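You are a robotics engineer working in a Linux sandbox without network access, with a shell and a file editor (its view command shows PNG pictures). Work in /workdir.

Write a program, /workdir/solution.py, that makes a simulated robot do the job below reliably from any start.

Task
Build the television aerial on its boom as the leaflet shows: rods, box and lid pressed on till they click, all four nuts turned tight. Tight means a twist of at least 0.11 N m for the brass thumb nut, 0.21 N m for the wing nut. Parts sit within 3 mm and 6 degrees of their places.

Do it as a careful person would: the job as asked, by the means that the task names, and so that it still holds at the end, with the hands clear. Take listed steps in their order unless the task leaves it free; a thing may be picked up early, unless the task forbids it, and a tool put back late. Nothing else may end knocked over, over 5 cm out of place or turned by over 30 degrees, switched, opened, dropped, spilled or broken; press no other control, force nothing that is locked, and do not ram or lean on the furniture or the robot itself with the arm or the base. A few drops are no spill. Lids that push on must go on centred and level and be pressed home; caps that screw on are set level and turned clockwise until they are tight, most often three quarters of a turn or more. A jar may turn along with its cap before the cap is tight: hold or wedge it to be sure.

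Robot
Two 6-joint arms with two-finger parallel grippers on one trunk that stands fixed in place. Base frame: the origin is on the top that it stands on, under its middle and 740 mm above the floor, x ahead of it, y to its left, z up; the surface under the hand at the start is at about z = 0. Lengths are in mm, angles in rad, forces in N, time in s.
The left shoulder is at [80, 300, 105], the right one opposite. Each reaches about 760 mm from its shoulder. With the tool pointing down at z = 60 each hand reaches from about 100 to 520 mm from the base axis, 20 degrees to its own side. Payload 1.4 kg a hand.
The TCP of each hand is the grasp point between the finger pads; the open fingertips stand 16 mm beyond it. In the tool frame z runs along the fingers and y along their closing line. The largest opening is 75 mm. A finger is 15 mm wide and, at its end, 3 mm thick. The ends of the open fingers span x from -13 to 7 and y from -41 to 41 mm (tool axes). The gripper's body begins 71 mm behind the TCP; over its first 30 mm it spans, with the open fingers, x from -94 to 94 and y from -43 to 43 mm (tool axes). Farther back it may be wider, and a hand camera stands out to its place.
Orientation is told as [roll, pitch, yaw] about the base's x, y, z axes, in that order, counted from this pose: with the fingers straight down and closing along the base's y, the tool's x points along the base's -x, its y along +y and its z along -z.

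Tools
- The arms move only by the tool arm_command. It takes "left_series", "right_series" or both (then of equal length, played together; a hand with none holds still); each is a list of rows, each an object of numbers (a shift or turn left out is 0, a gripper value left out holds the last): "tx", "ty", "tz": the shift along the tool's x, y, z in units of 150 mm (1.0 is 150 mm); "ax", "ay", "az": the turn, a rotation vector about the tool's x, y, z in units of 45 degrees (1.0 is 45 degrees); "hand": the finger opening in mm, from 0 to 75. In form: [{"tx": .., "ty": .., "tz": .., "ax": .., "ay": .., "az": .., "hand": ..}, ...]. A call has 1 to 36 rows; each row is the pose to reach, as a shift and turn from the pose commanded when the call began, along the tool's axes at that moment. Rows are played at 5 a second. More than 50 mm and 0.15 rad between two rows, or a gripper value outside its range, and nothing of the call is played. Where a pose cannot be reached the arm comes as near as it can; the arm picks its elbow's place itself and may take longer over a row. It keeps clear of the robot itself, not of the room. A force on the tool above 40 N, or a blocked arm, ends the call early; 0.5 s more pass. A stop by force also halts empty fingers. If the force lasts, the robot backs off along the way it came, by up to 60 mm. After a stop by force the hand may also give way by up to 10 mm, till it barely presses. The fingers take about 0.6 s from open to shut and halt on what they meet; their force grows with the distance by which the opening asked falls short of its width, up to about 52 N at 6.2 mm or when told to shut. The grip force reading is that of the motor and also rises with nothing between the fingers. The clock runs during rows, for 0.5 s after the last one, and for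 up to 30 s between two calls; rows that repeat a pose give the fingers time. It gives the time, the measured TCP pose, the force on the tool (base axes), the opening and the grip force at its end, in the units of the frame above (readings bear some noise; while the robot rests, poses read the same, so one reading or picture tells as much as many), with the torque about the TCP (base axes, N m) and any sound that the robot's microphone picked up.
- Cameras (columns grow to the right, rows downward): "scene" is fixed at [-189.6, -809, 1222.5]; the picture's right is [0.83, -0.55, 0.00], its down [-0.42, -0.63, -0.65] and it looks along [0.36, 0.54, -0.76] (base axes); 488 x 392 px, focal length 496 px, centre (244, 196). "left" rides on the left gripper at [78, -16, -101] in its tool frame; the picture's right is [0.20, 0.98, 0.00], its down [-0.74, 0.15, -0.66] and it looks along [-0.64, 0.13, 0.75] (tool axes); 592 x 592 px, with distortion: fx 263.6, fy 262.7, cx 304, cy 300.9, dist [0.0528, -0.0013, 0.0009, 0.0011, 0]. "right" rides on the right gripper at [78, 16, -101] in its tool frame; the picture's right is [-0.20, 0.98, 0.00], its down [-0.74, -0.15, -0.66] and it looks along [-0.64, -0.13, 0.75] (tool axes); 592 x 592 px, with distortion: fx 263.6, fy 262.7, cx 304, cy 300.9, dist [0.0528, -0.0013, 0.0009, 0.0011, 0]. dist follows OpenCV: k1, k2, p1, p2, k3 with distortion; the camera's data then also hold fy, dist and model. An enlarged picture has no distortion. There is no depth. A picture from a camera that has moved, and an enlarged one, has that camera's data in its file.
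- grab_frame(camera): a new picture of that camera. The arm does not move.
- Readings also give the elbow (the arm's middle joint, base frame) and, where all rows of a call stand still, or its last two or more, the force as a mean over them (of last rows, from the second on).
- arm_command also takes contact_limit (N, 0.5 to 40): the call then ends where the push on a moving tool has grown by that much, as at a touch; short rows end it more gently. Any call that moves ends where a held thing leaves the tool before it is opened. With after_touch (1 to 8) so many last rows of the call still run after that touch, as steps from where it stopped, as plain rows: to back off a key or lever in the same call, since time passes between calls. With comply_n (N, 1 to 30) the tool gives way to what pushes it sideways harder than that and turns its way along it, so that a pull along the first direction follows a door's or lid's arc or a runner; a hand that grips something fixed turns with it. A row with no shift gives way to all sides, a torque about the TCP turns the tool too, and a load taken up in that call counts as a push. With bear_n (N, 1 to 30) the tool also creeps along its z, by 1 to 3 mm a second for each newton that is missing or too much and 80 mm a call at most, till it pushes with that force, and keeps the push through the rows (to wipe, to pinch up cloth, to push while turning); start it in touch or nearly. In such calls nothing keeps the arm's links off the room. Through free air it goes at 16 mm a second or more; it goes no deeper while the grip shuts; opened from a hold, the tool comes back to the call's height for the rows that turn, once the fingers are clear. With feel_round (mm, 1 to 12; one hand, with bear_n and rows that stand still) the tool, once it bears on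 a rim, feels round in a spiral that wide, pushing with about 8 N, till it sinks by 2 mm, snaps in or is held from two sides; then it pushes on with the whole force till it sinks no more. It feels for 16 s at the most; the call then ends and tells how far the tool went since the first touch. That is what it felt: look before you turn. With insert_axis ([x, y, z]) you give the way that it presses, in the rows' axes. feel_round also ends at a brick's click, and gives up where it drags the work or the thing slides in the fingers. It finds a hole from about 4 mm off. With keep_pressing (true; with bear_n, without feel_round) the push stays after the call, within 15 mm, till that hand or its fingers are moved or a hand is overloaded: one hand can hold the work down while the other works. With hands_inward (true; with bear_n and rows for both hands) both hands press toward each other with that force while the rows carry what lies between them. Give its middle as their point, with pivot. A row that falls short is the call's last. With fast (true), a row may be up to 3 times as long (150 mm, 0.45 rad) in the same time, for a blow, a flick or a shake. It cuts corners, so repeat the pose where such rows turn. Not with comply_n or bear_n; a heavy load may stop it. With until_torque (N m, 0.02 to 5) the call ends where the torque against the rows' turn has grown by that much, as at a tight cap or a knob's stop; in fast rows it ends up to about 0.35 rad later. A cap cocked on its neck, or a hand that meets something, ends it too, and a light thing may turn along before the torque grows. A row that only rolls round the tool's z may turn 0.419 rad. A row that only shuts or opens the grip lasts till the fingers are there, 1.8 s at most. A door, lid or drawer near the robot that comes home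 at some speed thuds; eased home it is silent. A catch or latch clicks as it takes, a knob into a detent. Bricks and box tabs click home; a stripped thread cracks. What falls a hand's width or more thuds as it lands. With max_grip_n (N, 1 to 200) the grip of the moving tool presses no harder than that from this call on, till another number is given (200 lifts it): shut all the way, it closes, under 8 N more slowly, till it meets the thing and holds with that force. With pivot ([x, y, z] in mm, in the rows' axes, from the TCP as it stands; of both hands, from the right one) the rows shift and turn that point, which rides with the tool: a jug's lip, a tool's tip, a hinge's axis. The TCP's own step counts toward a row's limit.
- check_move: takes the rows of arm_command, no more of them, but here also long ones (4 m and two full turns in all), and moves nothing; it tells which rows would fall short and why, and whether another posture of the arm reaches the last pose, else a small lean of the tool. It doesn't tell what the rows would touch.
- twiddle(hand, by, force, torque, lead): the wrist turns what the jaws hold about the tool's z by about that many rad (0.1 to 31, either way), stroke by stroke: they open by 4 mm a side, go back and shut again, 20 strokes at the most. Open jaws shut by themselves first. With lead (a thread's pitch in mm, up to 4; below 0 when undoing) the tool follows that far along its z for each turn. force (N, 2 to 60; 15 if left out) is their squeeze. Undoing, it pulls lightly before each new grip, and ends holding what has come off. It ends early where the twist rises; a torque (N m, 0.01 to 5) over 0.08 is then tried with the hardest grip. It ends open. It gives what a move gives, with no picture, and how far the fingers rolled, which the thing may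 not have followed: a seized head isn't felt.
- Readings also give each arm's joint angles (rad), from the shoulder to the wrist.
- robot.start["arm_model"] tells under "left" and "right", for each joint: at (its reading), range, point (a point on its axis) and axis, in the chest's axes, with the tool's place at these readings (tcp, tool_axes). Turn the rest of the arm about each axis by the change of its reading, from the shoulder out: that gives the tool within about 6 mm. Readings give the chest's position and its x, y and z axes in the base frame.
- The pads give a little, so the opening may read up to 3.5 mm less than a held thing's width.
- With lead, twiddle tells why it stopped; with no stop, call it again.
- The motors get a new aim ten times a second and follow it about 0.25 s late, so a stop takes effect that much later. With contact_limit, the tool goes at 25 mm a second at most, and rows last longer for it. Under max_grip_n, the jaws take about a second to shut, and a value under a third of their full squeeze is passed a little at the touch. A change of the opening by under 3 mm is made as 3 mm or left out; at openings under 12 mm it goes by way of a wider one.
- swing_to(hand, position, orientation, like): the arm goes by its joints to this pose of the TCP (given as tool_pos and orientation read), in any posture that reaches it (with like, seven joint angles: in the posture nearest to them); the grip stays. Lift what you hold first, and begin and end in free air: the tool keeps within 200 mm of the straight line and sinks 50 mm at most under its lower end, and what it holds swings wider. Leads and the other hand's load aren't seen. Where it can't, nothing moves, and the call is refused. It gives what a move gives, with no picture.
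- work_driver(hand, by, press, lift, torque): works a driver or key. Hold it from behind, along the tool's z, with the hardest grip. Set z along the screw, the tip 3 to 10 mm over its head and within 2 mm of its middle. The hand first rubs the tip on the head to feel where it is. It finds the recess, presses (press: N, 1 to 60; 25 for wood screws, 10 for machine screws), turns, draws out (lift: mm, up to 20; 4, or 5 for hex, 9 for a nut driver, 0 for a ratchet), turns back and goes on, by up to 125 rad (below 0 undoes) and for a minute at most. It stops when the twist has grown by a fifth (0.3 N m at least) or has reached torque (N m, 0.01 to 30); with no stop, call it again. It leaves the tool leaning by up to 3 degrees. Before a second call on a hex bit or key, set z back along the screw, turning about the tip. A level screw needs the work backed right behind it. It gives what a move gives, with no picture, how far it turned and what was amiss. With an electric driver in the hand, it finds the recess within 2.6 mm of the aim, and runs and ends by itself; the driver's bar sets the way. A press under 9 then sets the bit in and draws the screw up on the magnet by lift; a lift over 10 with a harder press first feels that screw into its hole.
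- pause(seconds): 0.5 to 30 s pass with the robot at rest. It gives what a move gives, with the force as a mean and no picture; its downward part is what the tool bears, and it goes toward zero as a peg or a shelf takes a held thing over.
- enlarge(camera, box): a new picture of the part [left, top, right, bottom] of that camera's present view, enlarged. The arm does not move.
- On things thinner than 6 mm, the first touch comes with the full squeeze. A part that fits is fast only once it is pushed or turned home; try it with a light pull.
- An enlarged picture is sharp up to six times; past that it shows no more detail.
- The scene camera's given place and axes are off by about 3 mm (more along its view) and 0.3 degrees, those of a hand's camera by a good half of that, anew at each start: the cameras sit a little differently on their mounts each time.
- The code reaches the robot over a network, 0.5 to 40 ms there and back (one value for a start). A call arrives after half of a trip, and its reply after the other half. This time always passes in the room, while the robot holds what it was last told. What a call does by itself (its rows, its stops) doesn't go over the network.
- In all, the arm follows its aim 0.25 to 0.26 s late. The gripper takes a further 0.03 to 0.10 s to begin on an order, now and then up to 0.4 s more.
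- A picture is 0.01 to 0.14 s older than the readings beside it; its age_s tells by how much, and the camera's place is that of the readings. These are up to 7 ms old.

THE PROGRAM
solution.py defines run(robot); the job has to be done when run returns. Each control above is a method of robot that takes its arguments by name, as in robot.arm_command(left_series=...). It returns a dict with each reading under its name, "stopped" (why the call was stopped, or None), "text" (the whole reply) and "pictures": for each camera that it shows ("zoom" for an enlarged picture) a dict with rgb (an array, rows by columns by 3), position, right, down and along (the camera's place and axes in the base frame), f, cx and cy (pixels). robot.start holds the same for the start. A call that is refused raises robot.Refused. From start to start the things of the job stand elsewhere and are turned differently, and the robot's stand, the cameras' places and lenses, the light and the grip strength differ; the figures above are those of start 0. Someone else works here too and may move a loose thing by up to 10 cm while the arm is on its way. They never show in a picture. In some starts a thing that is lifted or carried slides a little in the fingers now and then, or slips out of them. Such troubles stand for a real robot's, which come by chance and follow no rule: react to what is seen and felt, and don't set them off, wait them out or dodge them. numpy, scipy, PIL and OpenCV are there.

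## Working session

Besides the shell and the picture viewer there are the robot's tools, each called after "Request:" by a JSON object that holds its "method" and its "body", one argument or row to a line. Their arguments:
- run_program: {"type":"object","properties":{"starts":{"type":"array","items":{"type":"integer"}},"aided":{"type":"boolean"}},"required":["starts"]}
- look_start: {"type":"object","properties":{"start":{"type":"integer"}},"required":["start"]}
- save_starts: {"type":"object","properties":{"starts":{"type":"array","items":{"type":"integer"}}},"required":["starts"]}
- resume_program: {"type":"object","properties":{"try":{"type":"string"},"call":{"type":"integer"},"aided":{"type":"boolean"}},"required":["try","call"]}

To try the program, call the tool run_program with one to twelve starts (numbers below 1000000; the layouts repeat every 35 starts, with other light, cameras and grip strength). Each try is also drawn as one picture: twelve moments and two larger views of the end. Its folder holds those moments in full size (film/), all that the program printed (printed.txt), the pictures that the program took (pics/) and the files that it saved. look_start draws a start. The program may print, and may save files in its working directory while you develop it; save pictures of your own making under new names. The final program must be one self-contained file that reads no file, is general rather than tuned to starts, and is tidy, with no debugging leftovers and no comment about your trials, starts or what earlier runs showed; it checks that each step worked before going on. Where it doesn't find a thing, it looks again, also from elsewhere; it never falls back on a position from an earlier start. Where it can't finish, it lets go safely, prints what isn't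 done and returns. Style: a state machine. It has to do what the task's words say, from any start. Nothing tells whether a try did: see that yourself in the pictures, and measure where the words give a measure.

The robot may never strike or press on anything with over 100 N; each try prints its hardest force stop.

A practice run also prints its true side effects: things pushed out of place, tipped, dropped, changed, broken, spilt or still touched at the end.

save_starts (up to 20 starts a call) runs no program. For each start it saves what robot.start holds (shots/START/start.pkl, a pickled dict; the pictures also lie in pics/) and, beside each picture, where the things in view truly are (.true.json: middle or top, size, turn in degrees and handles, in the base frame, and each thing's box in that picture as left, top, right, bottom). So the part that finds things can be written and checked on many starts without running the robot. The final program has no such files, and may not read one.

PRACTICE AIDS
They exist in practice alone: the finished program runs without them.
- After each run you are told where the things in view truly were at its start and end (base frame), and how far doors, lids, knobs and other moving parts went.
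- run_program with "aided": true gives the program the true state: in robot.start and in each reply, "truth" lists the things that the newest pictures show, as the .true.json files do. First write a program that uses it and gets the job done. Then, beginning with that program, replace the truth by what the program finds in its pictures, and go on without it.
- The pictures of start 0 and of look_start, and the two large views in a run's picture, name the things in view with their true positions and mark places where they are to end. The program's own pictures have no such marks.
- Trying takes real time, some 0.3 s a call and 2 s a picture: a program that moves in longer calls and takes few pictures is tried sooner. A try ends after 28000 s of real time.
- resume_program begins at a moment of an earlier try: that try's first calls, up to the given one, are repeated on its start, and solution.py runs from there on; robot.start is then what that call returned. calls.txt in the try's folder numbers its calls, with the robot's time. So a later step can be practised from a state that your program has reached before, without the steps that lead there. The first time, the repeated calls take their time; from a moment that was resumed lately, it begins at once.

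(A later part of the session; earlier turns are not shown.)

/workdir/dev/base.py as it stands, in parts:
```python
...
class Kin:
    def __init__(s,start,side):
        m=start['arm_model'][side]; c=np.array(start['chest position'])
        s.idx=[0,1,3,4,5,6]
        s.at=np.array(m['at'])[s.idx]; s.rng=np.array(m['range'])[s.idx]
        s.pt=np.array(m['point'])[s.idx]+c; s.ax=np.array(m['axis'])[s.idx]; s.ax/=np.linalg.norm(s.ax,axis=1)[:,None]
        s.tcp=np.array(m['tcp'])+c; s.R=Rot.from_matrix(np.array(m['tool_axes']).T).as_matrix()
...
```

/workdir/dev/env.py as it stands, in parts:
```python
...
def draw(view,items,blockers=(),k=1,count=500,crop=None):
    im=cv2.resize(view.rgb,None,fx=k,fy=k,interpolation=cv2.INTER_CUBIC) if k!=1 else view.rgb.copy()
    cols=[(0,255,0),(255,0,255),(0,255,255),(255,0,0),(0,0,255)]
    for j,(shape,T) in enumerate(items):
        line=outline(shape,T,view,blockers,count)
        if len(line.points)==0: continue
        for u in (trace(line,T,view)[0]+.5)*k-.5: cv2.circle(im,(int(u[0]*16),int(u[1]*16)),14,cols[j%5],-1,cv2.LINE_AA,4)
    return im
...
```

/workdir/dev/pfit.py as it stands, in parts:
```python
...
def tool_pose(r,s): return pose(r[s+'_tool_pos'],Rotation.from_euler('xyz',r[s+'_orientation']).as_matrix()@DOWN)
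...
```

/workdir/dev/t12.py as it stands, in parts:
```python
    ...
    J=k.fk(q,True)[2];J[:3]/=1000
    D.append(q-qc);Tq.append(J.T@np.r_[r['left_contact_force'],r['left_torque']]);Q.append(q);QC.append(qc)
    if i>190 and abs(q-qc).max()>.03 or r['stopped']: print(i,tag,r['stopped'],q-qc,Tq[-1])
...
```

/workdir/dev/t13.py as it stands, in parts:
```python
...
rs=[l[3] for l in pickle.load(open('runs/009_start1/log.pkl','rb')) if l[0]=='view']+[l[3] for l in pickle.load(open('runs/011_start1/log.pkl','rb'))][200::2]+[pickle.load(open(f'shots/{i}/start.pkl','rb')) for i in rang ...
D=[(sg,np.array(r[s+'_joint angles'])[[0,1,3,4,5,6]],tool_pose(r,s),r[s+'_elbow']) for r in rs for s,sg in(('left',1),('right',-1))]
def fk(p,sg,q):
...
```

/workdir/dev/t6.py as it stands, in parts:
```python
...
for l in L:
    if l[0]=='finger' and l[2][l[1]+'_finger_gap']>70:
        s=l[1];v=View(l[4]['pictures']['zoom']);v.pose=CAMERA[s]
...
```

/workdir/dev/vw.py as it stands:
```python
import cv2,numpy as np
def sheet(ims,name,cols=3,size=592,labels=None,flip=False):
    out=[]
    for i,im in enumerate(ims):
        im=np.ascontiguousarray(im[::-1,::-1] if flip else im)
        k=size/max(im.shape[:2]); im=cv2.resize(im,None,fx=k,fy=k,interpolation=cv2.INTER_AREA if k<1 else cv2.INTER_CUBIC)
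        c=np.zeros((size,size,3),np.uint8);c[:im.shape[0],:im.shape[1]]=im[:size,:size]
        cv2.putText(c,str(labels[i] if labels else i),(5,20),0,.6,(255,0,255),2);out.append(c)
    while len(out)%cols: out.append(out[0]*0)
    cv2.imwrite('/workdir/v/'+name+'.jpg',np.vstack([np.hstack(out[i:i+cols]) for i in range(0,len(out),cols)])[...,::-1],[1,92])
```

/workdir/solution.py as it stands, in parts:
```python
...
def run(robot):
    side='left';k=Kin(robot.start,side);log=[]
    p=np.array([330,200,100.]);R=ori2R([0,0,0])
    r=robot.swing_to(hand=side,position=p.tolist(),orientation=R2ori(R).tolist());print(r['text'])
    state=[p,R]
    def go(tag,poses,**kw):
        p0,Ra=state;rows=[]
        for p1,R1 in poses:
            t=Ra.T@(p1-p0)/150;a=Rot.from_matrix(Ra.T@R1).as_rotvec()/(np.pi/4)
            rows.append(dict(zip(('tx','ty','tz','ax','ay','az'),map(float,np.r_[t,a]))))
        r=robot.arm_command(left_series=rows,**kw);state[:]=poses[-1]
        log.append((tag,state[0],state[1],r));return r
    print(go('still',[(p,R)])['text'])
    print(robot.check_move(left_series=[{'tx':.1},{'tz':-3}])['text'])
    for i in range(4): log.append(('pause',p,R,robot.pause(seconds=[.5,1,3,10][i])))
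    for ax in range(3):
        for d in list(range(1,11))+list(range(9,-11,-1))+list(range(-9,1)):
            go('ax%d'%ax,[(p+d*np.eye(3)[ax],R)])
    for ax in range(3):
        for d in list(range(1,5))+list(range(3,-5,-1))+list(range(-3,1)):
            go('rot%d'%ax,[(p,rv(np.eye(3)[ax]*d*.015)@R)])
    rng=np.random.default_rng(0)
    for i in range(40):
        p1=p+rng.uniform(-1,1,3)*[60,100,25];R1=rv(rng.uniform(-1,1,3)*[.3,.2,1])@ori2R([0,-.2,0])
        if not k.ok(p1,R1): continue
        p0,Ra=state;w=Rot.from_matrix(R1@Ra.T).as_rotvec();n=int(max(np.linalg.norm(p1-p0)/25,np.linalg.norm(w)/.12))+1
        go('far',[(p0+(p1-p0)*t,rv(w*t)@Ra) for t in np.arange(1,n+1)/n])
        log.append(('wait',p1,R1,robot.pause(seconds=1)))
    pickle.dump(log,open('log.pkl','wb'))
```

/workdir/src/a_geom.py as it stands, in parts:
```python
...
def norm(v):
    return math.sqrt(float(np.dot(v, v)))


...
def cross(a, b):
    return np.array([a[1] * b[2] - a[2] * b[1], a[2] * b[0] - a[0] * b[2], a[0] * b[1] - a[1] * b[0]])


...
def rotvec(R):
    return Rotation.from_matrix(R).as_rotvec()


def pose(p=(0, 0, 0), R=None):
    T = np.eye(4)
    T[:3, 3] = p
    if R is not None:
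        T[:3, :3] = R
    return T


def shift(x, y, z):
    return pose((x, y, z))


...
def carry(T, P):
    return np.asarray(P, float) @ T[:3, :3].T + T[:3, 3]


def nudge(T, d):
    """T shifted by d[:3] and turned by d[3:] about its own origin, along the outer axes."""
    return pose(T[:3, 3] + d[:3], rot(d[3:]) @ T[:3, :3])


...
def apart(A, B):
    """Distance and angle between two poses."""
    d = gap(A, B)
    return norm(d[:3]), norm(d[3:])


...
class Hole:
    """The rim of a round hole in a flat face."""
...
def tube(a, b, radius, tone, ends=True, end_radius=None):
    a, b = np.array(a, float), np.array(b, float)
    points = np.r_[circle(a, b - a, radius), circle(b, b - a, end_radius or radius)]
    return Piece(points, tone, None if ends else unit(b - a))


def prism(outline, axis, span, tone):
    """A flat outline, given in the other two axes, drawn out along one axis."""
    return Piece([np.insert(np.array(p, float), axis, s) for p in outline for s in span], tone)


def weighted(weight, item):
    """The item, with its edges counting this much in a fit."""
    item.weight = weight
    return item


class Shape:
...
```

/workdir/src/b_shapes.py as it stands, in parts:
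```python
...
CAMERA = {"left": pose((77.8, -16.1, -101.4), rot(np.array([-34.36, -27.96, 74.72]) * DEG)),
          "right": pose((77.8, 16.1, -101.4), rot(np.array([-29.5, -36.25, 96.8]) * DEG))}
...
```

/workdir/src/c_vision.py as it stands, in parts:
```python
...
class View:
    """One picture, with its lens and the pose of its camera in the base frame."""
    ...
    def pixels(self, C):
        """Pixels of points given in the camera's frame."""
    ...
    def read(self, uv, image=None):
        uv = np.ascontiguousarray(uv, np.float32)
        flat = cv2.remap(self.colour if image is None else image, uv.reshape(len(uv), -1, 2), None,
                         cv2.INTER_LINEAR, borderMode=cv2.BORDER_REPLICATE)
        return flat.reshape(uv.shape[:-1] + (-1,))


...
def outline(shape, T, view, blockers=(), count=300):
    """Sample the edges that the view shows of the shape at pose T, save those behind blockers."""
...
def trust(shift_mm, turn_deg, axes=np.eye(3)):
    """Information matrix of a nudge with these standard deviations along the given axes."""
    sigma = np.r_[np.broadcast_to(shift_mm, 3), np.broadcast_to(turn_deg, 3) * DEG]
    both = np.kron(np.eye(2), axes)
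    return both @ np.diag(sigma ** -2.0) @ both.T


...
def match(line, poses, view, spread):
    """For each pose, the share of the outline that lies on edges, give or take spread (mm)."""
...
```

View /workdir/v/a.jpg

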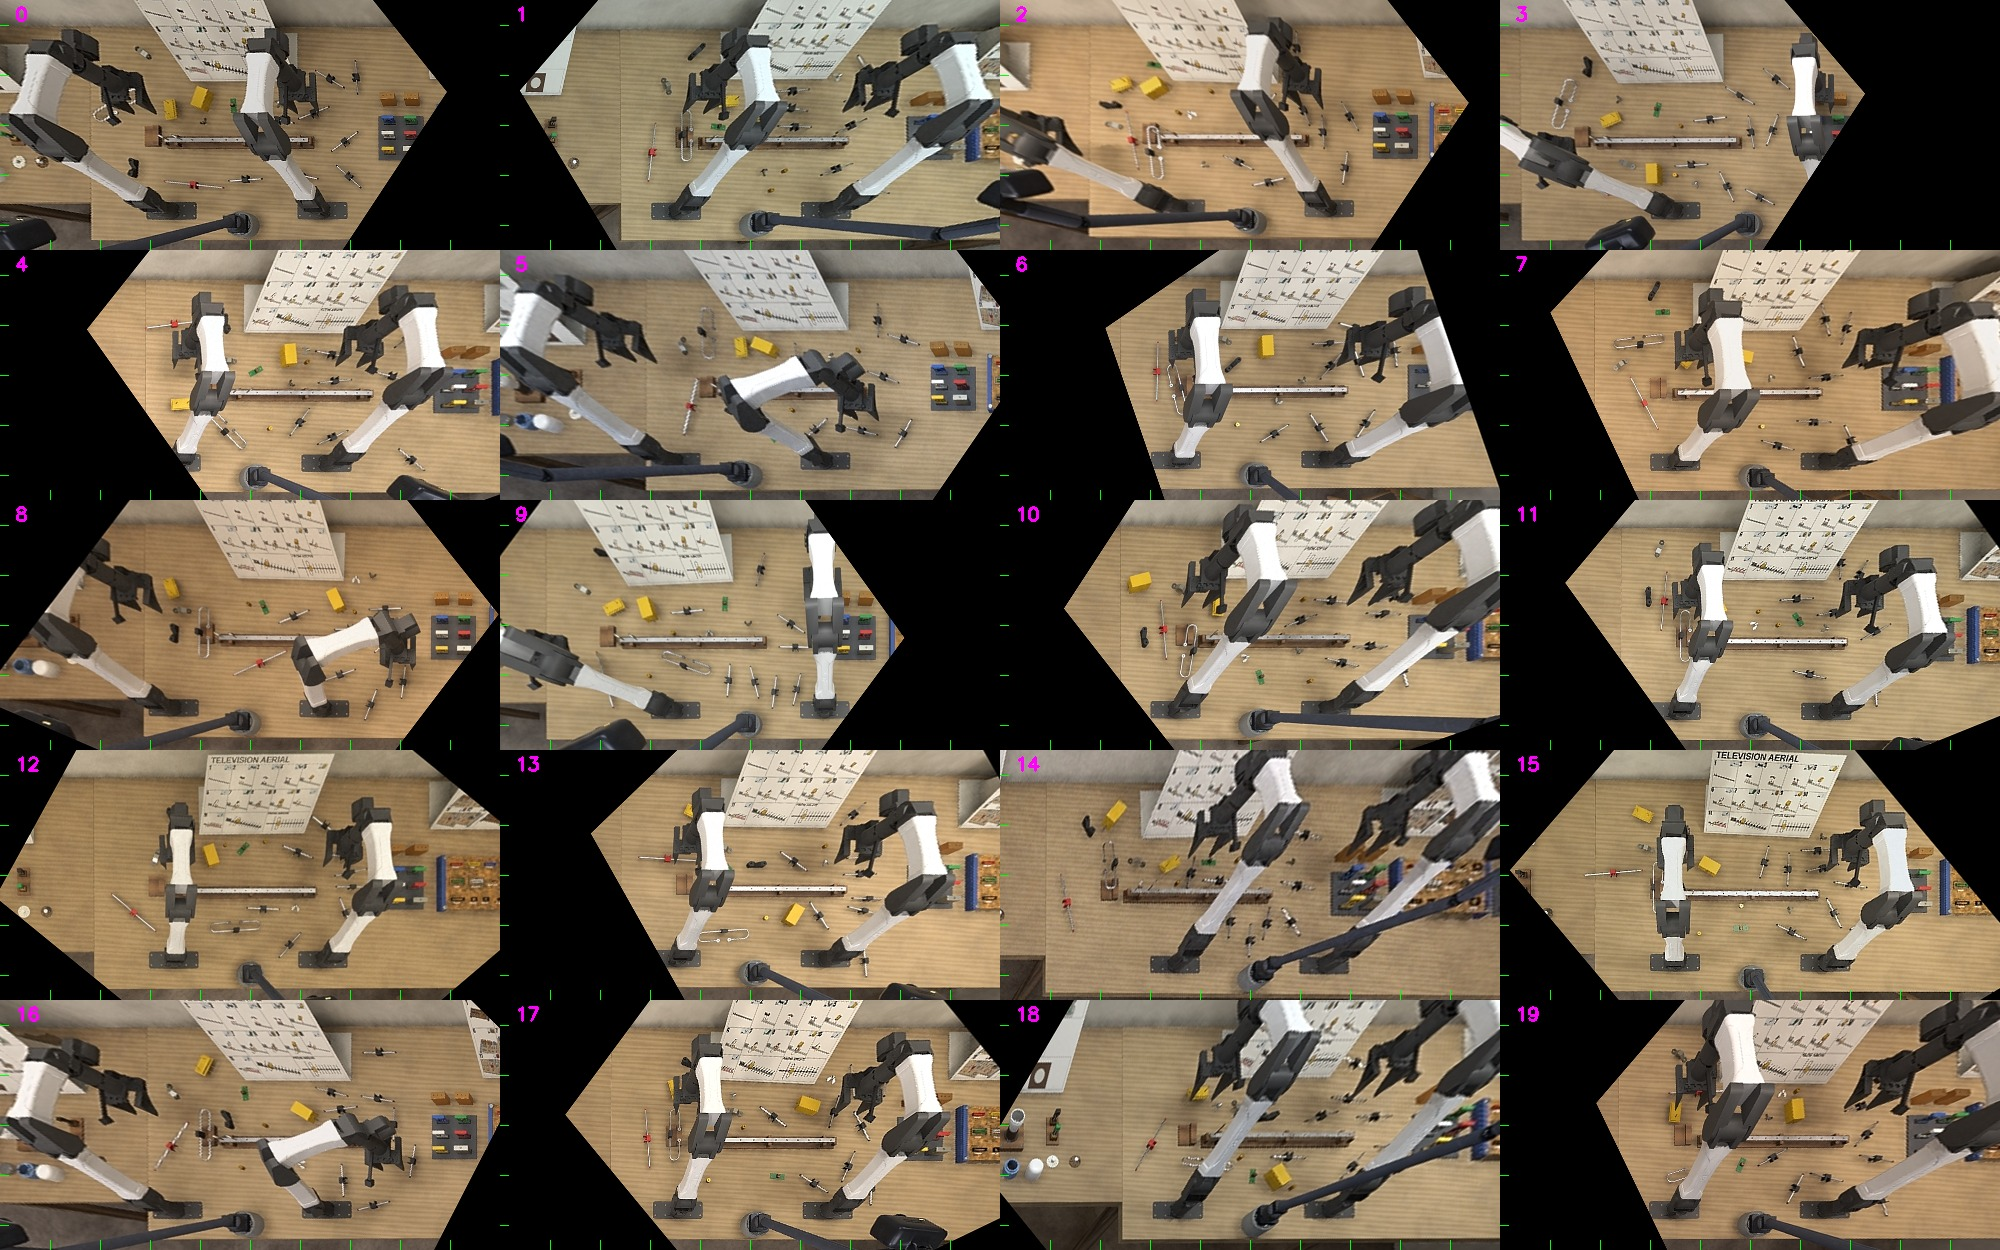

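```bash
cd /workdir; export OMP_NUM_THREADS=1 OPENBLAS_NUM_THREADS=1
python - <<'E'
import pickle,sys
sys.path.insert(0,'dev')
from vw import sheet
L=pickle.load(open('runs/008_start0/log.pkl','rb'))
print(len(L),[tuple(int(x) for x in l[1]) for l in L[::3]])
sheet([l[4]['pictures']['zoom']['rgb'] for l in L[1::3]]+[l[4]['pictures']['zoom']['rgb'] for l in L[0::3]][:6],'a',cols=5,size=390,flip=True)
E
```

```text
42 [(227, 440, 11), (687, 407, 8), (476, 504, 11), (457, 291, 19), (494, 162, 18), (412, 167, 5), (478, 52, 7), (160, 204, 8), (330, 270, 50), (330, 320, 20), (484, -77, 9), (487, -127, 5), (331, -394, 8), (444, -271, 8)]
```

View /workdir/v/a.jpg

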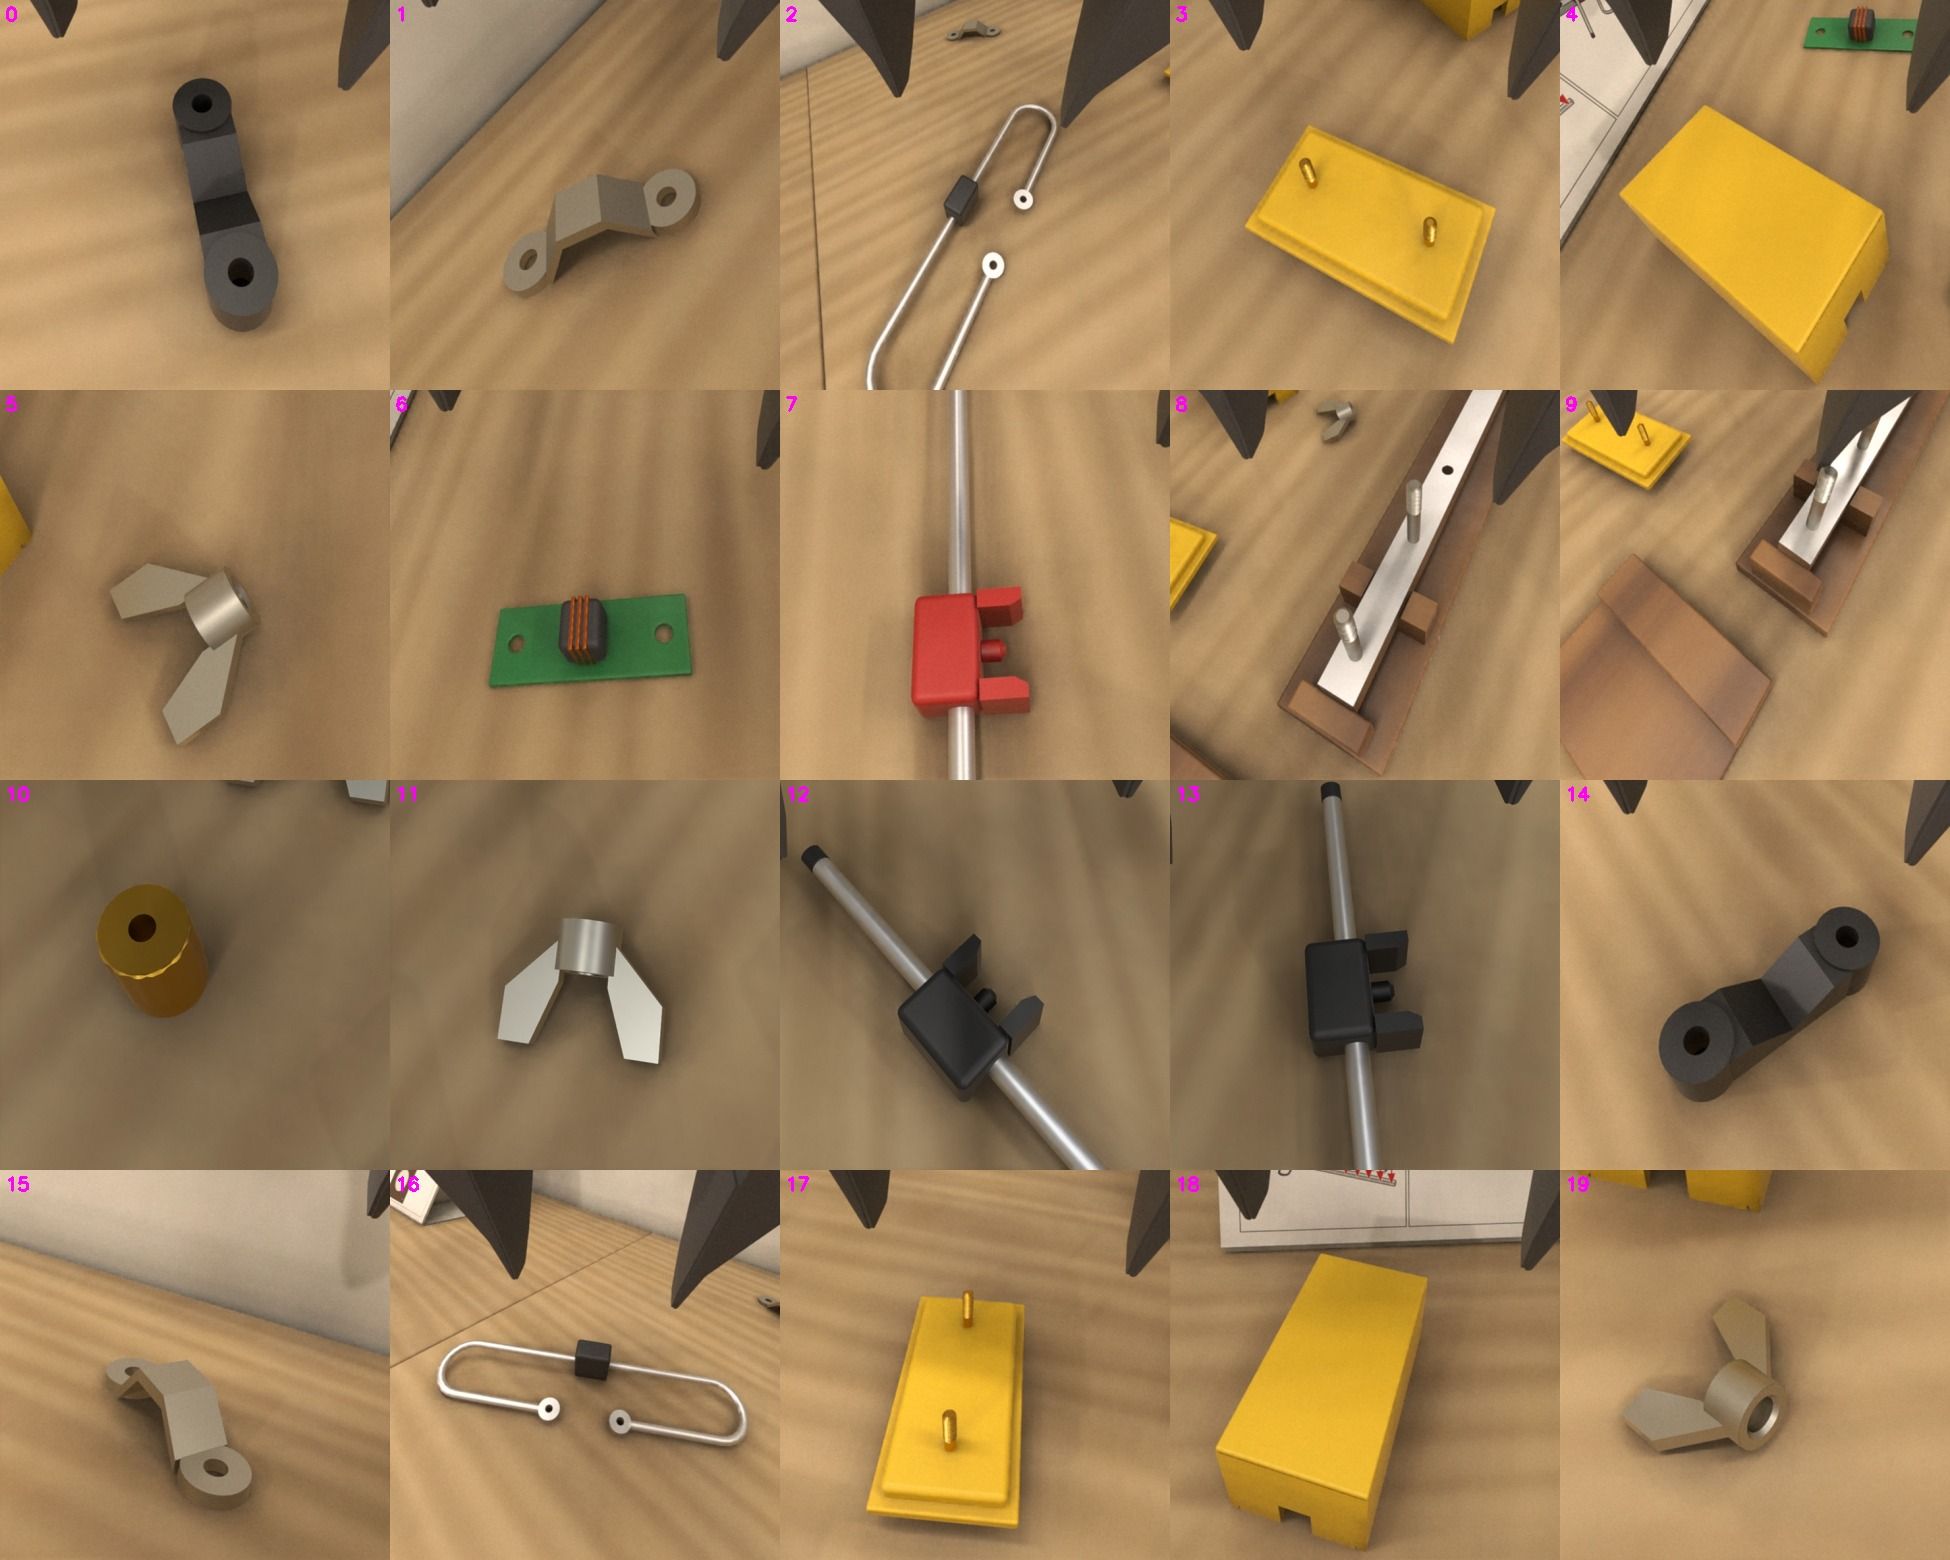

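```bash
cd /workdir; export OMP_NUM_THREADS=1 OPENBLAS_NUM_THREADS=1; cat >> src/b_shapes.py <<'E'
# ---------------------------------------------------------------------------
# The boom and the parts.  The boom's frame lies on the table under its middle, with y toward the
# clamp studs; each part's frame has the same axes once the part is in its place.
# ---------------------------------------------------------------------------

BOOM_TOP, STUD_TOP = 31.0, 75.0
STUDS = (261.5, 209.5)
REFLECTOR_HOLE, BOX_HOLE = 169.8, 91.0
ROD_HOLES = tuple(39.2 - 42.85 * k for k in range(8))
TERMINALS = (22.0, -22.0)


def boom_shape():
    items = [weighted(0.5, box((-7.5, 7.5), (-277.5, 277.5), (16, BOOM_TOP), "metal")),
             weighted(0.3, box((-23.6, 23.6), (-288, 288), (0, 7.4), "wood"))]
    for s in (1, -1):
        items.append(box((-14.6, 14.6), (s * 277.5, s * 287.3), (6, 25.5), "wood"))
        items += [box((s * 7.8, s * 19.8), (y - 6, y + 6), (6, 27.8), "wood") for y in (235.6, -25.1, -239.2)]
    for y in STUDS:
        items += [tube((0, y, 30), (0, y, 74), 2.7, "metal", ends=False),
                  tube((0, y, 74), (0, y, STUD_TOP), 2.7, "metal", end_radius=1.7)]
    return Shape(*items, *[Hole((0, y, BOOM_TOP), Z, 2.2, 4) for y in (REFLECTOR_HOLE, BOX_HOLE, *ROD_HOLES)])


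def rod_shape(half, tone):
    items = [box((-12, 12), (-8, 8), (0, 16), tone, 1.9), tube((0, 0, 1), (0, 0, -4.9), 2.4, tone, ends=False),
             tube((0, 0, -4.9), (0, 0, -5.9), 2.4, tone, end_radius=1.4)]
    for s in (1, -1):
        items += [prism([(s * 7.8, 0), (s * 12, 0), (s * 12, -11), (s * 9.3, -11), (s * 7.8, -8)], 1, (-8, 8), tone),
                  weighted(0.6, tube((s * 11, 0, 5), (s * (half - 4.5), 0, 5), 3, "metal", ends=False)),
                  tube((s * (half - 4.5), 0, 5), (s * half, 0, 5), 3.1, tone)]
    return Shape(*items)


def block_shape():
    items = []
    for s in (1, -1):
        items += [tube((0, s * 26, 0), (0, s * 26, 22), 10, "black"), Hole((0, s * 26, 22), Z, 3.4),
                  prism([(0, 0), (s * 21, 0), (s * 21, 20), (s * 14, 20), (0, 7)], 0, (-9, 9), "black")]
    return Shape(*items)


def strap_shape():
    items = [prism([(-8, 16), (8, 16), (6.5, 12), (-6.5, 12)], 0, (-9, 9), "steel")]
    for s in (1, -1):
        items += [tube((0, s * 26, 0), (0, s * 26, 4), 10, "steel"), Hole((0, s * 26, 4), Z, 3.4),
                  prism([(s * 8, 16), (s * 6.5, 12), (s * 17, 0.3), (s * 19, 4)], 0, (-9, 9), "steel")]
    return Shape(*items)


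def wing_nut_shape():
    wings = [prism([(s * 4.5, 2.5), (s * 15, 13), (s * 15, 22), (s * 9, 22), (s * 4.7, 11)], 1, (-1.5, 1.5), "steel")
             for s in (1, -1)]
    return Shape(tube((0, 0, 0), (0, 0, 9), 6, "steel"), Hole((0, 0, 0), -Z, 4), Hole((0, 0, 9), Z, 3), *wings)


def thumb_nut_shape():
    return Shape(tube((0, 0, 0), (0, 0, 17), 7, "brass"), Hole((0, 0, 17), Z, 2.05))


def base_shape():
    items = [box((-38.5, 38.5), (-21.5, 21.5), (0, 2), "yellow"), box((-35, 35), (-17.8, 17.8), (0, 8.3), "yellow", 1.5)]
    for x in TERMINALS:
        items += [tube((x, 0, 8), (x, 0, 25), 1.9, "brass", ends=False),
                  tube((x, 0, 25), (x, 0, 26), 1.9, "brass", end_radius=1.1),
                  box((math.copysign(7.8, x), math.copysign(11.8, x)), (-15, 15), (-12, 0), "yellow")]
    return Shape(*items)


def dipole_shape():
    items = [box((-12, 12), (-7, 7), (0, 28), "black", 1.8)]
    for s in (1, -1):
        bend = [(s * (84 + 17.5 * math.sin(a)), 17.5 * (math.cos(a) - 1), 10) for a in np.linspace(0, math.pi, 8)]
        path = [(s * 11, 0, 10), *bend, (s * 28, -35, 10)]
        items += [weighted(0.6, tube(a, b, 2.5, "metal", ends=False)) for a, b in zip(path, path[1:])]
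        items += [tube((s * 22, -35, 8), (s * 22, -35, 12), 7, "metal"), Hole((s * 22, -35, 12), Z, 2.4)]
    return Shape(*items)


def board_shape():
    return Shape(box((-29, 29), (-11, 11), (0, 1.6), "green"), box((-6, 6), (-7.2, 7.2), (0.6, 13), "black", 2.8),
                 *[Hole((x, 0, 1.6), Z, 2.5) for x in TERMINALS])


def lid_shape():
    return Shape(box((-38.5, 38.5), (-21.5, 21.5), (0, 35), "yellow"))


BOOM = boom_shape()


E
cat > src/d_arm.py <<'E'
# ---------------------------------------------------------------------------
# An arm: its kinematics, the errors of its readings, and moving it in spite of friction
# ---------------------------------------------------------------------------

LINKS = np.array([(0, 0, 0), (20, 0, 105), (0, 0, 264), (-60, 0, 245), (0, 0, 74), (0, 0, 0)], float)
WRIST_TO_TCP = np.array([44.0, 0.0, 166.4])
STIFFNESS = np.array([80, 80, 80, 10, 10, 10.0])                    # N m / rad
PLAY = np.array([0.13, 0.06, 0.03, 0.025, 0.07, 0.05]) * DEG        # between a motor and its link
# Errors of the readings: six joint zeros (rad), the base's place (mm), and four joints' sag (rad / N m).
ERROR_MEAN = np.r_[np.zeros(9), np.array([0.08, 0.0, 0.44, 0.45]) * DEG]
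ERROR_SPREAD = np.r_[np.array([1, 1, 1, 2.5, 2.5, 2.5]) * DEG, 5, 5, 4, np.array([0.04, 0.06, 0.15, 0.3]) * DEG]


class Trouble(Exception):
    """A step has not gone as planned."""


def turns_about(axis, angles):
    """Rotation matrices about the x, y or z axis (0, 1 or 2)."""
    i, j = (axis + 1) % 3, (axis + 2) % 3
    R = np.zeros(np.shape(angles) + (3, 3))
    R[..., axis, axis] = 1
    R[..., i, i] = R[..., j, j] = np.cos(angles)
    R[..., j, i] = np.sin(angles)
    R[..., i, j] = -np.sin(angles)
    return R


class Kinematics:
    """All methods take one posture or pose, or a stack of them."""

    def __init__(self, model, chest):
        joints = [0, 1, 3, 4, 5, 6]
        self.base = np.r_[np.add(model["point"][0], chest)[:2], 0.0]
        self.mirror = math.copysign(1, self.base[1])
        self.limits = np.array(model["range"])[joints].T
        self.signs = np.array([-self.mirror, 1, 1, 1, -self.mirror, -self.mirror])
        self.errors = ERROR_MEAN.copy()

    def chain(self, q):
        """The tool's pose as the robot reckons it, and each joint's place and axis."""
        angles = (q - np.array([0, 0, 0, 0, math.pi / 2, 0])) * self.signs
        R, p, places, axes = np.eye(3), self.base + np.zeros(q.shape[:-1] + (3,)), [], []
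        for i, axis in enumerate((2, 1, 1, 1, 0, 2)):
            p = p + R @ LINKS[i]
            R = R @ turns_about(axis, angles[..., i])
            places.append(p)
            axes.append(R[..., axis] * self.signs[i])
        T = np.zeros(q.shape[:-1] + (4, 4))
        T[..., :3, :3], T[..., :3, 3], T[..., 3, 3] = R, p + R @ WRIST_TO_TCP, 1
        return T, np.stack(places, -2), np.stack(axes, -2)

    def jacobian(self, q):
        T, places, axes = self.chain(q)
        return np.concatenate([np.cross(axes, T[..., None, :3, 3] - places), axes], -1).swapaxes(-1, -2)

    def weight_torques(self, q):
        """Torques (N m) of the arm's own weight on its four middle joints."""
        T, places, axes = self.chain(q)
        ends = np.concatenate([places[..., 2:, :], T[..., None, :3, 3]], -2)
        middles, masses = (places[..., 1:, :] + ends) / 2, np.array([1.2, 1.0, 0.4, 0.4, 0.7])
        moments = [np.einsum("k,...kj->...j", masses[i:], middles[..., i:, :] - places[..., i + 1, None, :])
                   for i in range(4)]
        return np.sum(np.cross(np.stack(moments, -2), -9.81e-3 * Z) * axes[..., 1:5, :], -1)

    def bend(self, q):
        """True joint angles less the read ones."""
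        bend = self.errors[:6] + np.zeros_like(q)
        bend[..., 1:5] += self.errors[9:] * self.weight_torques(q)
        return bend

    def pose_at(self, q):
        """The tool's true pose at these readings."""
        T = self.chain(q + self.bend(q))[0]
        T[..., :3, 3] += self.errors[6:9]
        return T

    def error_slopes(self, q):
        """The tool's nudge for a unit of each error."""
        J = self.jacobian(q + self.bend(q))
        return np.c_[J, np.eye(6, 3), J[:, 1:5] * self.weight_torques(q)]

    def solve(self, T):
        """The readings at which the tool truly has this pose, and their margin to the joints' ends (rad)."""
        R = T[..., :3, :3]
        x, y, z = np.moveaxis(T[..., :3, 3] - R @ WRIST_TO_TCP - self.base - self.errors[6:9], -1, 0)
        azimuth = np.arctan2(y, x)
        R = turns_about(2, -azimuth) @ R
        pitch = np.arctan2(R[..., 0, 2], R[..., 2, 2]) % (2 * math.pi)
        out = np.hypot(x, y) - LINKS[4, 2] * np.sin(pitch) - LINKS[1, 0]
        up = z - LINKS[4, 2] * np.cos(pitch) - LINKS[1, 2]
        upper, fore = norm(LINKS[2]), norm(LINKS[3])
        stretch = (out ** 2 + up ** 2 - upper ** 2 - fore ** 2) / (2 * upper * fore)
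        fold = np.arccos(np.clip(stretch, -1, 1))
        shoulder = np.arctan2(out, up) - np.arctan2(fore * np.sin(fold), upper + fore * np.cos(fold))
        elbow = fold - math.atan2(LINKS[3, 0], LINKS[3, 2])
        q = np.stack([azimuth, shoulder, elbow, pitch - shoulder - elbow, -np.arcsin(np.clip(R[..., 1, 2], -1, 1)),
                      np.arctan2(R[..., 1, 0], R[..., 1, 1])], -1) * self.signs
        q[..., 4] += math.pi / 2
        q -= self.bend(q - self.bend(q))
        margin = np.minimum(q - self.limits[0], self.limits[1] - q).min(-1)
        return q, np.minimum(margin, np.minimum(1.5 * (0.985 - stretch), shoulder + 0.75))


def line_between(A, B, step_mm=30.0, step_rad=0.1):
    """Poses along the straight way from A to B, without A."""
    d = gap(A, B)
    n = max(1, math.ceil(max(norm(d[:3]) / step_mm, norm(d[3:]) / step_rad)))
    return np.array([nudge(A, d * k / n) for k in range(1, n + 1)])


class Arm(Kinematics):
    """The motors stop short of their aim by their friction, so each row leads its goal by that much."""

    def __init__(self, robot, side):
        super().__init__(robot.start["arm_model"][side], robot.start["chest position"])
        self.robot, self.side = robot, side
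        self.mount = CAMERA[side]
        self.friction = np.array([4.5, 13, 11, 12, 11, 9]) * 1e-3
        self.droop = np.zeros(6)
        self.slack = np.zeros(6)              # on which side of its play each link is, -1 to 1
        self.motors = None
        self.note(robot.start)
        self.aim, self.aim_known = self.motors.copy(), False
        self.hand = self.opening

    def note(self, reply):
        """Take over the readings of a reply."""
        motors = np.array(reply[self.side + "_joint angles"])[[0, 1, 3, 4, 5, 6]]
        if self.motors is not None:
            self.slack = np.clip(self.slack + (motors - self.motors) / PLAY, -1, 1)
        self.motors, self.q = motors, motors - PLAY * self.slack
        self.pose = self.pose_at(self.q)
        self.opening = reply[self.side + "_finger_gap"]
        self.force = np.array(reply.get(self.side + "_mean force", reply[self.side + "_contact_force"]))
        self.reply = reply

    def call(self, tool, **arguments):
        try:
            self.note(getattr(self.robot, tool)(**arguments))
        except self.robot.Refused as refusal:
            raise Trouble(f"{tool} was refused: {refusal}") from refusal
        return self.reply

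    def send(self, aims, hand=None, **options):
        """Play these joint aims as rows.  Returns why the robot stopped early, or None."""
        for first in range(0, len(aims), 36):
            chunk = np.array(aims[first:first + 36])
            rows = []
            for T in inv(self.chain(self.aim)[0]) @ self.chain(chunk)[0]:
                numbers = np.r_[T[:3, 3] / 150, rotvec(T[:3, :3]) / (45 * DEG)]
                rows.append(dict(zip(("tx", "ty", "tz", "ax", "ay", "az"), numbers.tolist())))
            if hand is not None:
                rows[0]["hand"] = self.hand = float(hand)
            stopped = self.call("arm_command", **{self.side + "_series": rows}, **options)["stopped"]
            self.aim = chunk[-1]
            if stopped:
                self.aim, self.aim_known = self.motors.copy(), False
                return stopped
        return None

    def anchor(self):
        """Give the robot an absolute aim, where the arm is now.  Only for free air."""
        aim = np.clip(self.motors, self.limits[0] + 0.02, self.limits[1] - 0.02)
        T = self.chain(aim)[0]
        self.call("swing_to", hand=self.side, position=T[:3, 3].tolist(), like=np.insert(aim, 2, 0).tolist(),
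                  orientation=Rotation.from_matrix(T[:3, :3] @ DOWN).as_euler("xyz").tolist())
        self.aim, self.aim_known = aim, True

    def follow(self, path, push=None, free=False, **options):
        """Go through these postures.  push gives a force (N) to bear with, for all rows or for each."""
        path = np.atleast_2d(path)
        pushes = np.broadcast_to(np.zeros(3) if push is None else push, (len(path), 3))
        loads = np.einsum("kij,ki->kj", self.jacobian(path)[:, :3], pushes) / 1000 / STIFFNESS
        held, way, aims = self.q.copy(), np.zeros(6), []
        for q, load in zip(path, loads):
            moves = np.abs(q - held) > 1.1e-3
            way[moves], held[moves] = np.sign(q - held)[moves], q[moves]
            aims.append(held + way * (self.friction + PLAY) + load - self.droop)
        rest = aims[-1] - way * self.friction
        before, rows = self.aim, []
        for aim in aims + [aims[-1], rest]:
            aim = np.clip(aim, self.limits[0] + 0.003, self.limits[1] - 0.003)
            distance, angle = apart(*self.chain(np.array([before, aim]))[0])
            n = 1 + int(max(distance / 44, angle / 0.13))
            rows += [before + (aim - before) * k / n for k in range(1, n + 1)]
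            before = aim
        start = self.q
        stopped = self.send(rows, **options)
        if free and self.aim_known:
            miss = self.q - path[-1]
            if np.abs(miss).max() > 0.035:
                self.aim_known = False
            else:
                far = np.abs(path[-1] - (path[-3] if len(path) > 2 else start)) > 0.01
                self.friction = np.clip(self.friction - 0.15 * far * way * miss, 0.002, 0.04)
                self.droop += 0.15 * far * miss
        return stopped

    def glide(self, T, step_mm=30.0, step_rad=0.1, **options):
        """Take the tool to a pose along a straight line."""
        path, margin = self.solve(line_between(self.pose, T, step_mm, step_rad))
        if margin.min() < -0.03:
            raise Trouble("a pose is out of reach")
        return self.follow(path, **options)

    def settle(self, T, within=0.5, tries=3):
        """Correct what is left between the tool and a pose close by."""
        for _ in range(tries):
            distance, angle = apart(self.pose, T)
            if distance < within and angle < 0.01:
                break
            self.glide(T)

    def grip(self, opening, **options):
        """Open or shut the fingers, and give them time to get there."""
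        self.send([self.aim] * 4, hand=opening, **options)

    def look(self, points=None, border=1.15):
        """A picture of the hand's camera; enlarged round these points, if any are given."""
        box_px = None if points is None else self.frame_round(points, border)
        if box_px is None:
            view = View(self.call("grab_frame", camera=self.side)["pictures"][self.side])
        else:
            view = View(self.call("enlarge", camera=self.side, box=box_px)["pictures"]["zoom"])
        view.pose = self.pose @ self.mount
        return view

    def frame_round(self, points, border):
        """The square part of the picture that holds these points, or None if that is most of it."""
        uv = self.lens.pixels(carry(inv(self.pose @ self.mount), points))
        low, high = np.clip(uv.min(0), 0, self.lens.size), np.clip(uv.max(0), 0, self.lens.size)
        side = max(border * (high - low).max(), self.lens.size[0] / 6)
        if side > 0.75 * self.lens.size[0]:
            return None
        corner = np.clip((low + high - side) / 2, 0, self.lens.size - side)
        return [int(v) for v in (*corner, *(corner + side))]

    @functools.cached_property
    def lens(self):
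        return View(self.robot.start["pictures"][self.side])


E
cat > dev/t15.py <<'E'
for f in('env','pfit'): exec(open(f'/workdir/dev/{f}.py').read())
st=pickle.load(open('shots/1/start.pkl','rb'))
rs=[l[3] for l in pickle.load(open('runs/009_start1/log.pkl','rb')) if l[0]=='view']
for s in('left','right'):
    k=Kinematics(st['arm_model'][s],st['chest position'])
    q=np.array([r[s+'_joint angles'] for r in rs])[:,[0,1,3,4,5,6]];T=k.chain(q)[0]
    d=np.array([gap(a,tool_pose(r,s)) for a,r in zip(T,rs)]);print(d.mean(0),d.std(0))
    k.errors=k.errors+ERROR_SPREAD*np.random.randn(13)
    q2,m=k.solve(k.pose_at(q));print(abs(q2-q).max(),m.min(),k.weight_torques(q[0]),k.solve(k.pose_at(q[0])))
    t=time.time();k.solve(np.tile(T,(100,1,1)));print(time.time()-t)
E
python dev/t15.py
```

```text
[0.04 0.02 0.18 0.   0.   0.  ] [0.22 0.2  0.23 0.   0.   0.  ]
1.7576912535455236e-06 0.060888702024487484 [3.69 5.17 0.26 0.39] (array([-0.04, -0.18,  2.12,  0.95,  1.01,  0.95]), np.float64(0.5708807903829055))
0.021881580352783203
[ 0.1  -0.12  0.31 -0.   -0.   -0.  ] [0.15 0.2  0.26 0.   0.   0.  ]
3.7608668627120423e-06 0.04189144864668903 [ 8.29  4.75 -0.18  0.01] (array([0.01, 0.46, 1.29, 1.42, 1.56, 0.01]), np.float64(0.11389143612985153))
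0.021284818649291992
```

```bash
cd /workdir; export OMP_NUM_THREADS=1 OPENBLAS_NUM_THREADS=1; cat > dev/t16.py <<'E'
for f in('env','pfit'): exec(open(f'/workdir/dev/{f}.py').read())
def mk_leaf(x0=578.,x1=720.,h=290.,y0=-200.,y1=200.): return Shape(prism([(x0,0),(x0+3,0),(x1+3,h),(x1,h)],1,(y0,y1),'white'))
obs=[];ims=[]
for i in range(20):
    s=pickle.load(open(f'shots/{i}/start.pkl','rb'));v=View(s['pictures']['scene']);t=time.time()
    line=outline(BOOM,shift(330,0,0),v,count=300)
    Ts=[shift(x,y,0) for x in range(270,391,4) for y in range(-450,451,6)]
    sc=match(line,Ts,v,4);T=Ts[np.argmax(sc)]
    far=[s for s,U in zip(sc,Ts) if abs(U[1,3]-T[1,3])>30]
    f=fit(BOOM,T,[v],trust((8,15,3),(.3,.3,1)),spreads=(5,4,3,2,2))
    print(i,T[:3,3],'%.2f %.2f'%(sc.max(),max(far)),f.pose[:3,3],'%.2f'%f.score,'%.1fs'%(time.time()-t))
    obs.append(dict(views=[v],T=f.pose,prior=trust(1,.1)))
    ims.append(draw(v,[(BOOM,f.pose),(mk_leaf(),f.pose@shift(-330,0,0))],count=200))
sheet(ims[:12],'a',cols=4,size=488)
E
python dev/t16.py
```

```text
0 [330.  36.   0.] 0.27 0.24 [327.85  33.15   1.19] 0.47 0.6s
1 [326. -78.   0.] 0.29 0.25 [325.92 -76.99  -0.18] 0.51 0.5s
2 [338.  48.   0.] 0.31 0.27 [335.87  38.97  -0.04] 0.51 0.5s
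3 [330. 312.   0.] 0.44 0.41 [326.86 312.2    0.21] 0.50 0.5s
4 [ 318. -186.    0.] 0.43 0.38 [ 319.37 -180.06    0.54] 0.57 0.5s
5 [ 322. -210.    0.] 0.15 0.13 [ 322.31 -209.37    0.52] 0.31 0.6s
6 [ 334. -174.    0.] 0.34 0.33 [ 334.66 -167.04    0.6 ] 0.50 0.5s
7 [326.  24.   0.] 0.31 0.23 [325.7   24.38  -0.5 ] 0.52 0.5s
8 [ 338. -174.    0.] 0.23 0.23 [ 337.62 -176.44    0.37] 0.35 0.5s
9 [330. 222.   0.] 0.45 0.39 [328.08 222.42  -0.44] 0.56 0.5s
10 [334. -78.   0.] 0.27 0.26 [332.93 -78.14   0.21] 0.50 0.5s
11 [ 326. -174.    0.] 0.36 0.35 [ 326.82 -172.79   -0.44] 0.50 0.5s
12 [330.  18.   0.] 0.41 0.37 [331.6   28.37  -0.47] 0.51 0.5s
13 [ 338. -156.    0.] 0.35 0.35 [ 336.24 -159.12    1.11] 0.47 0.5s
14 [310. 222.   0.] 0.27 0.23 [307.1  226.61  -1.21] 0.42 0.4s
15 [322.  18.   0.] 0.40 0.38 [321.63  20.42   0.19] 0.58 0.6s
16 [ 330. -186.    0.] 0.19 0.17 [ 331.73 -186.      0.3 ] 0.36 0.5s
17 [330. -48.   0.] 0.32 0.32 [328.59 -40.85  -0.48] 0.44 0.5s
18 [330. -96.   0.] 0.31 0.30 [329.34 -86.44  -0.18] 0.44 0.4s
19 [334. -78.   0.] 0.30 0.30 [331.48 -74.76  -0.25] 0.48 0.5s
```

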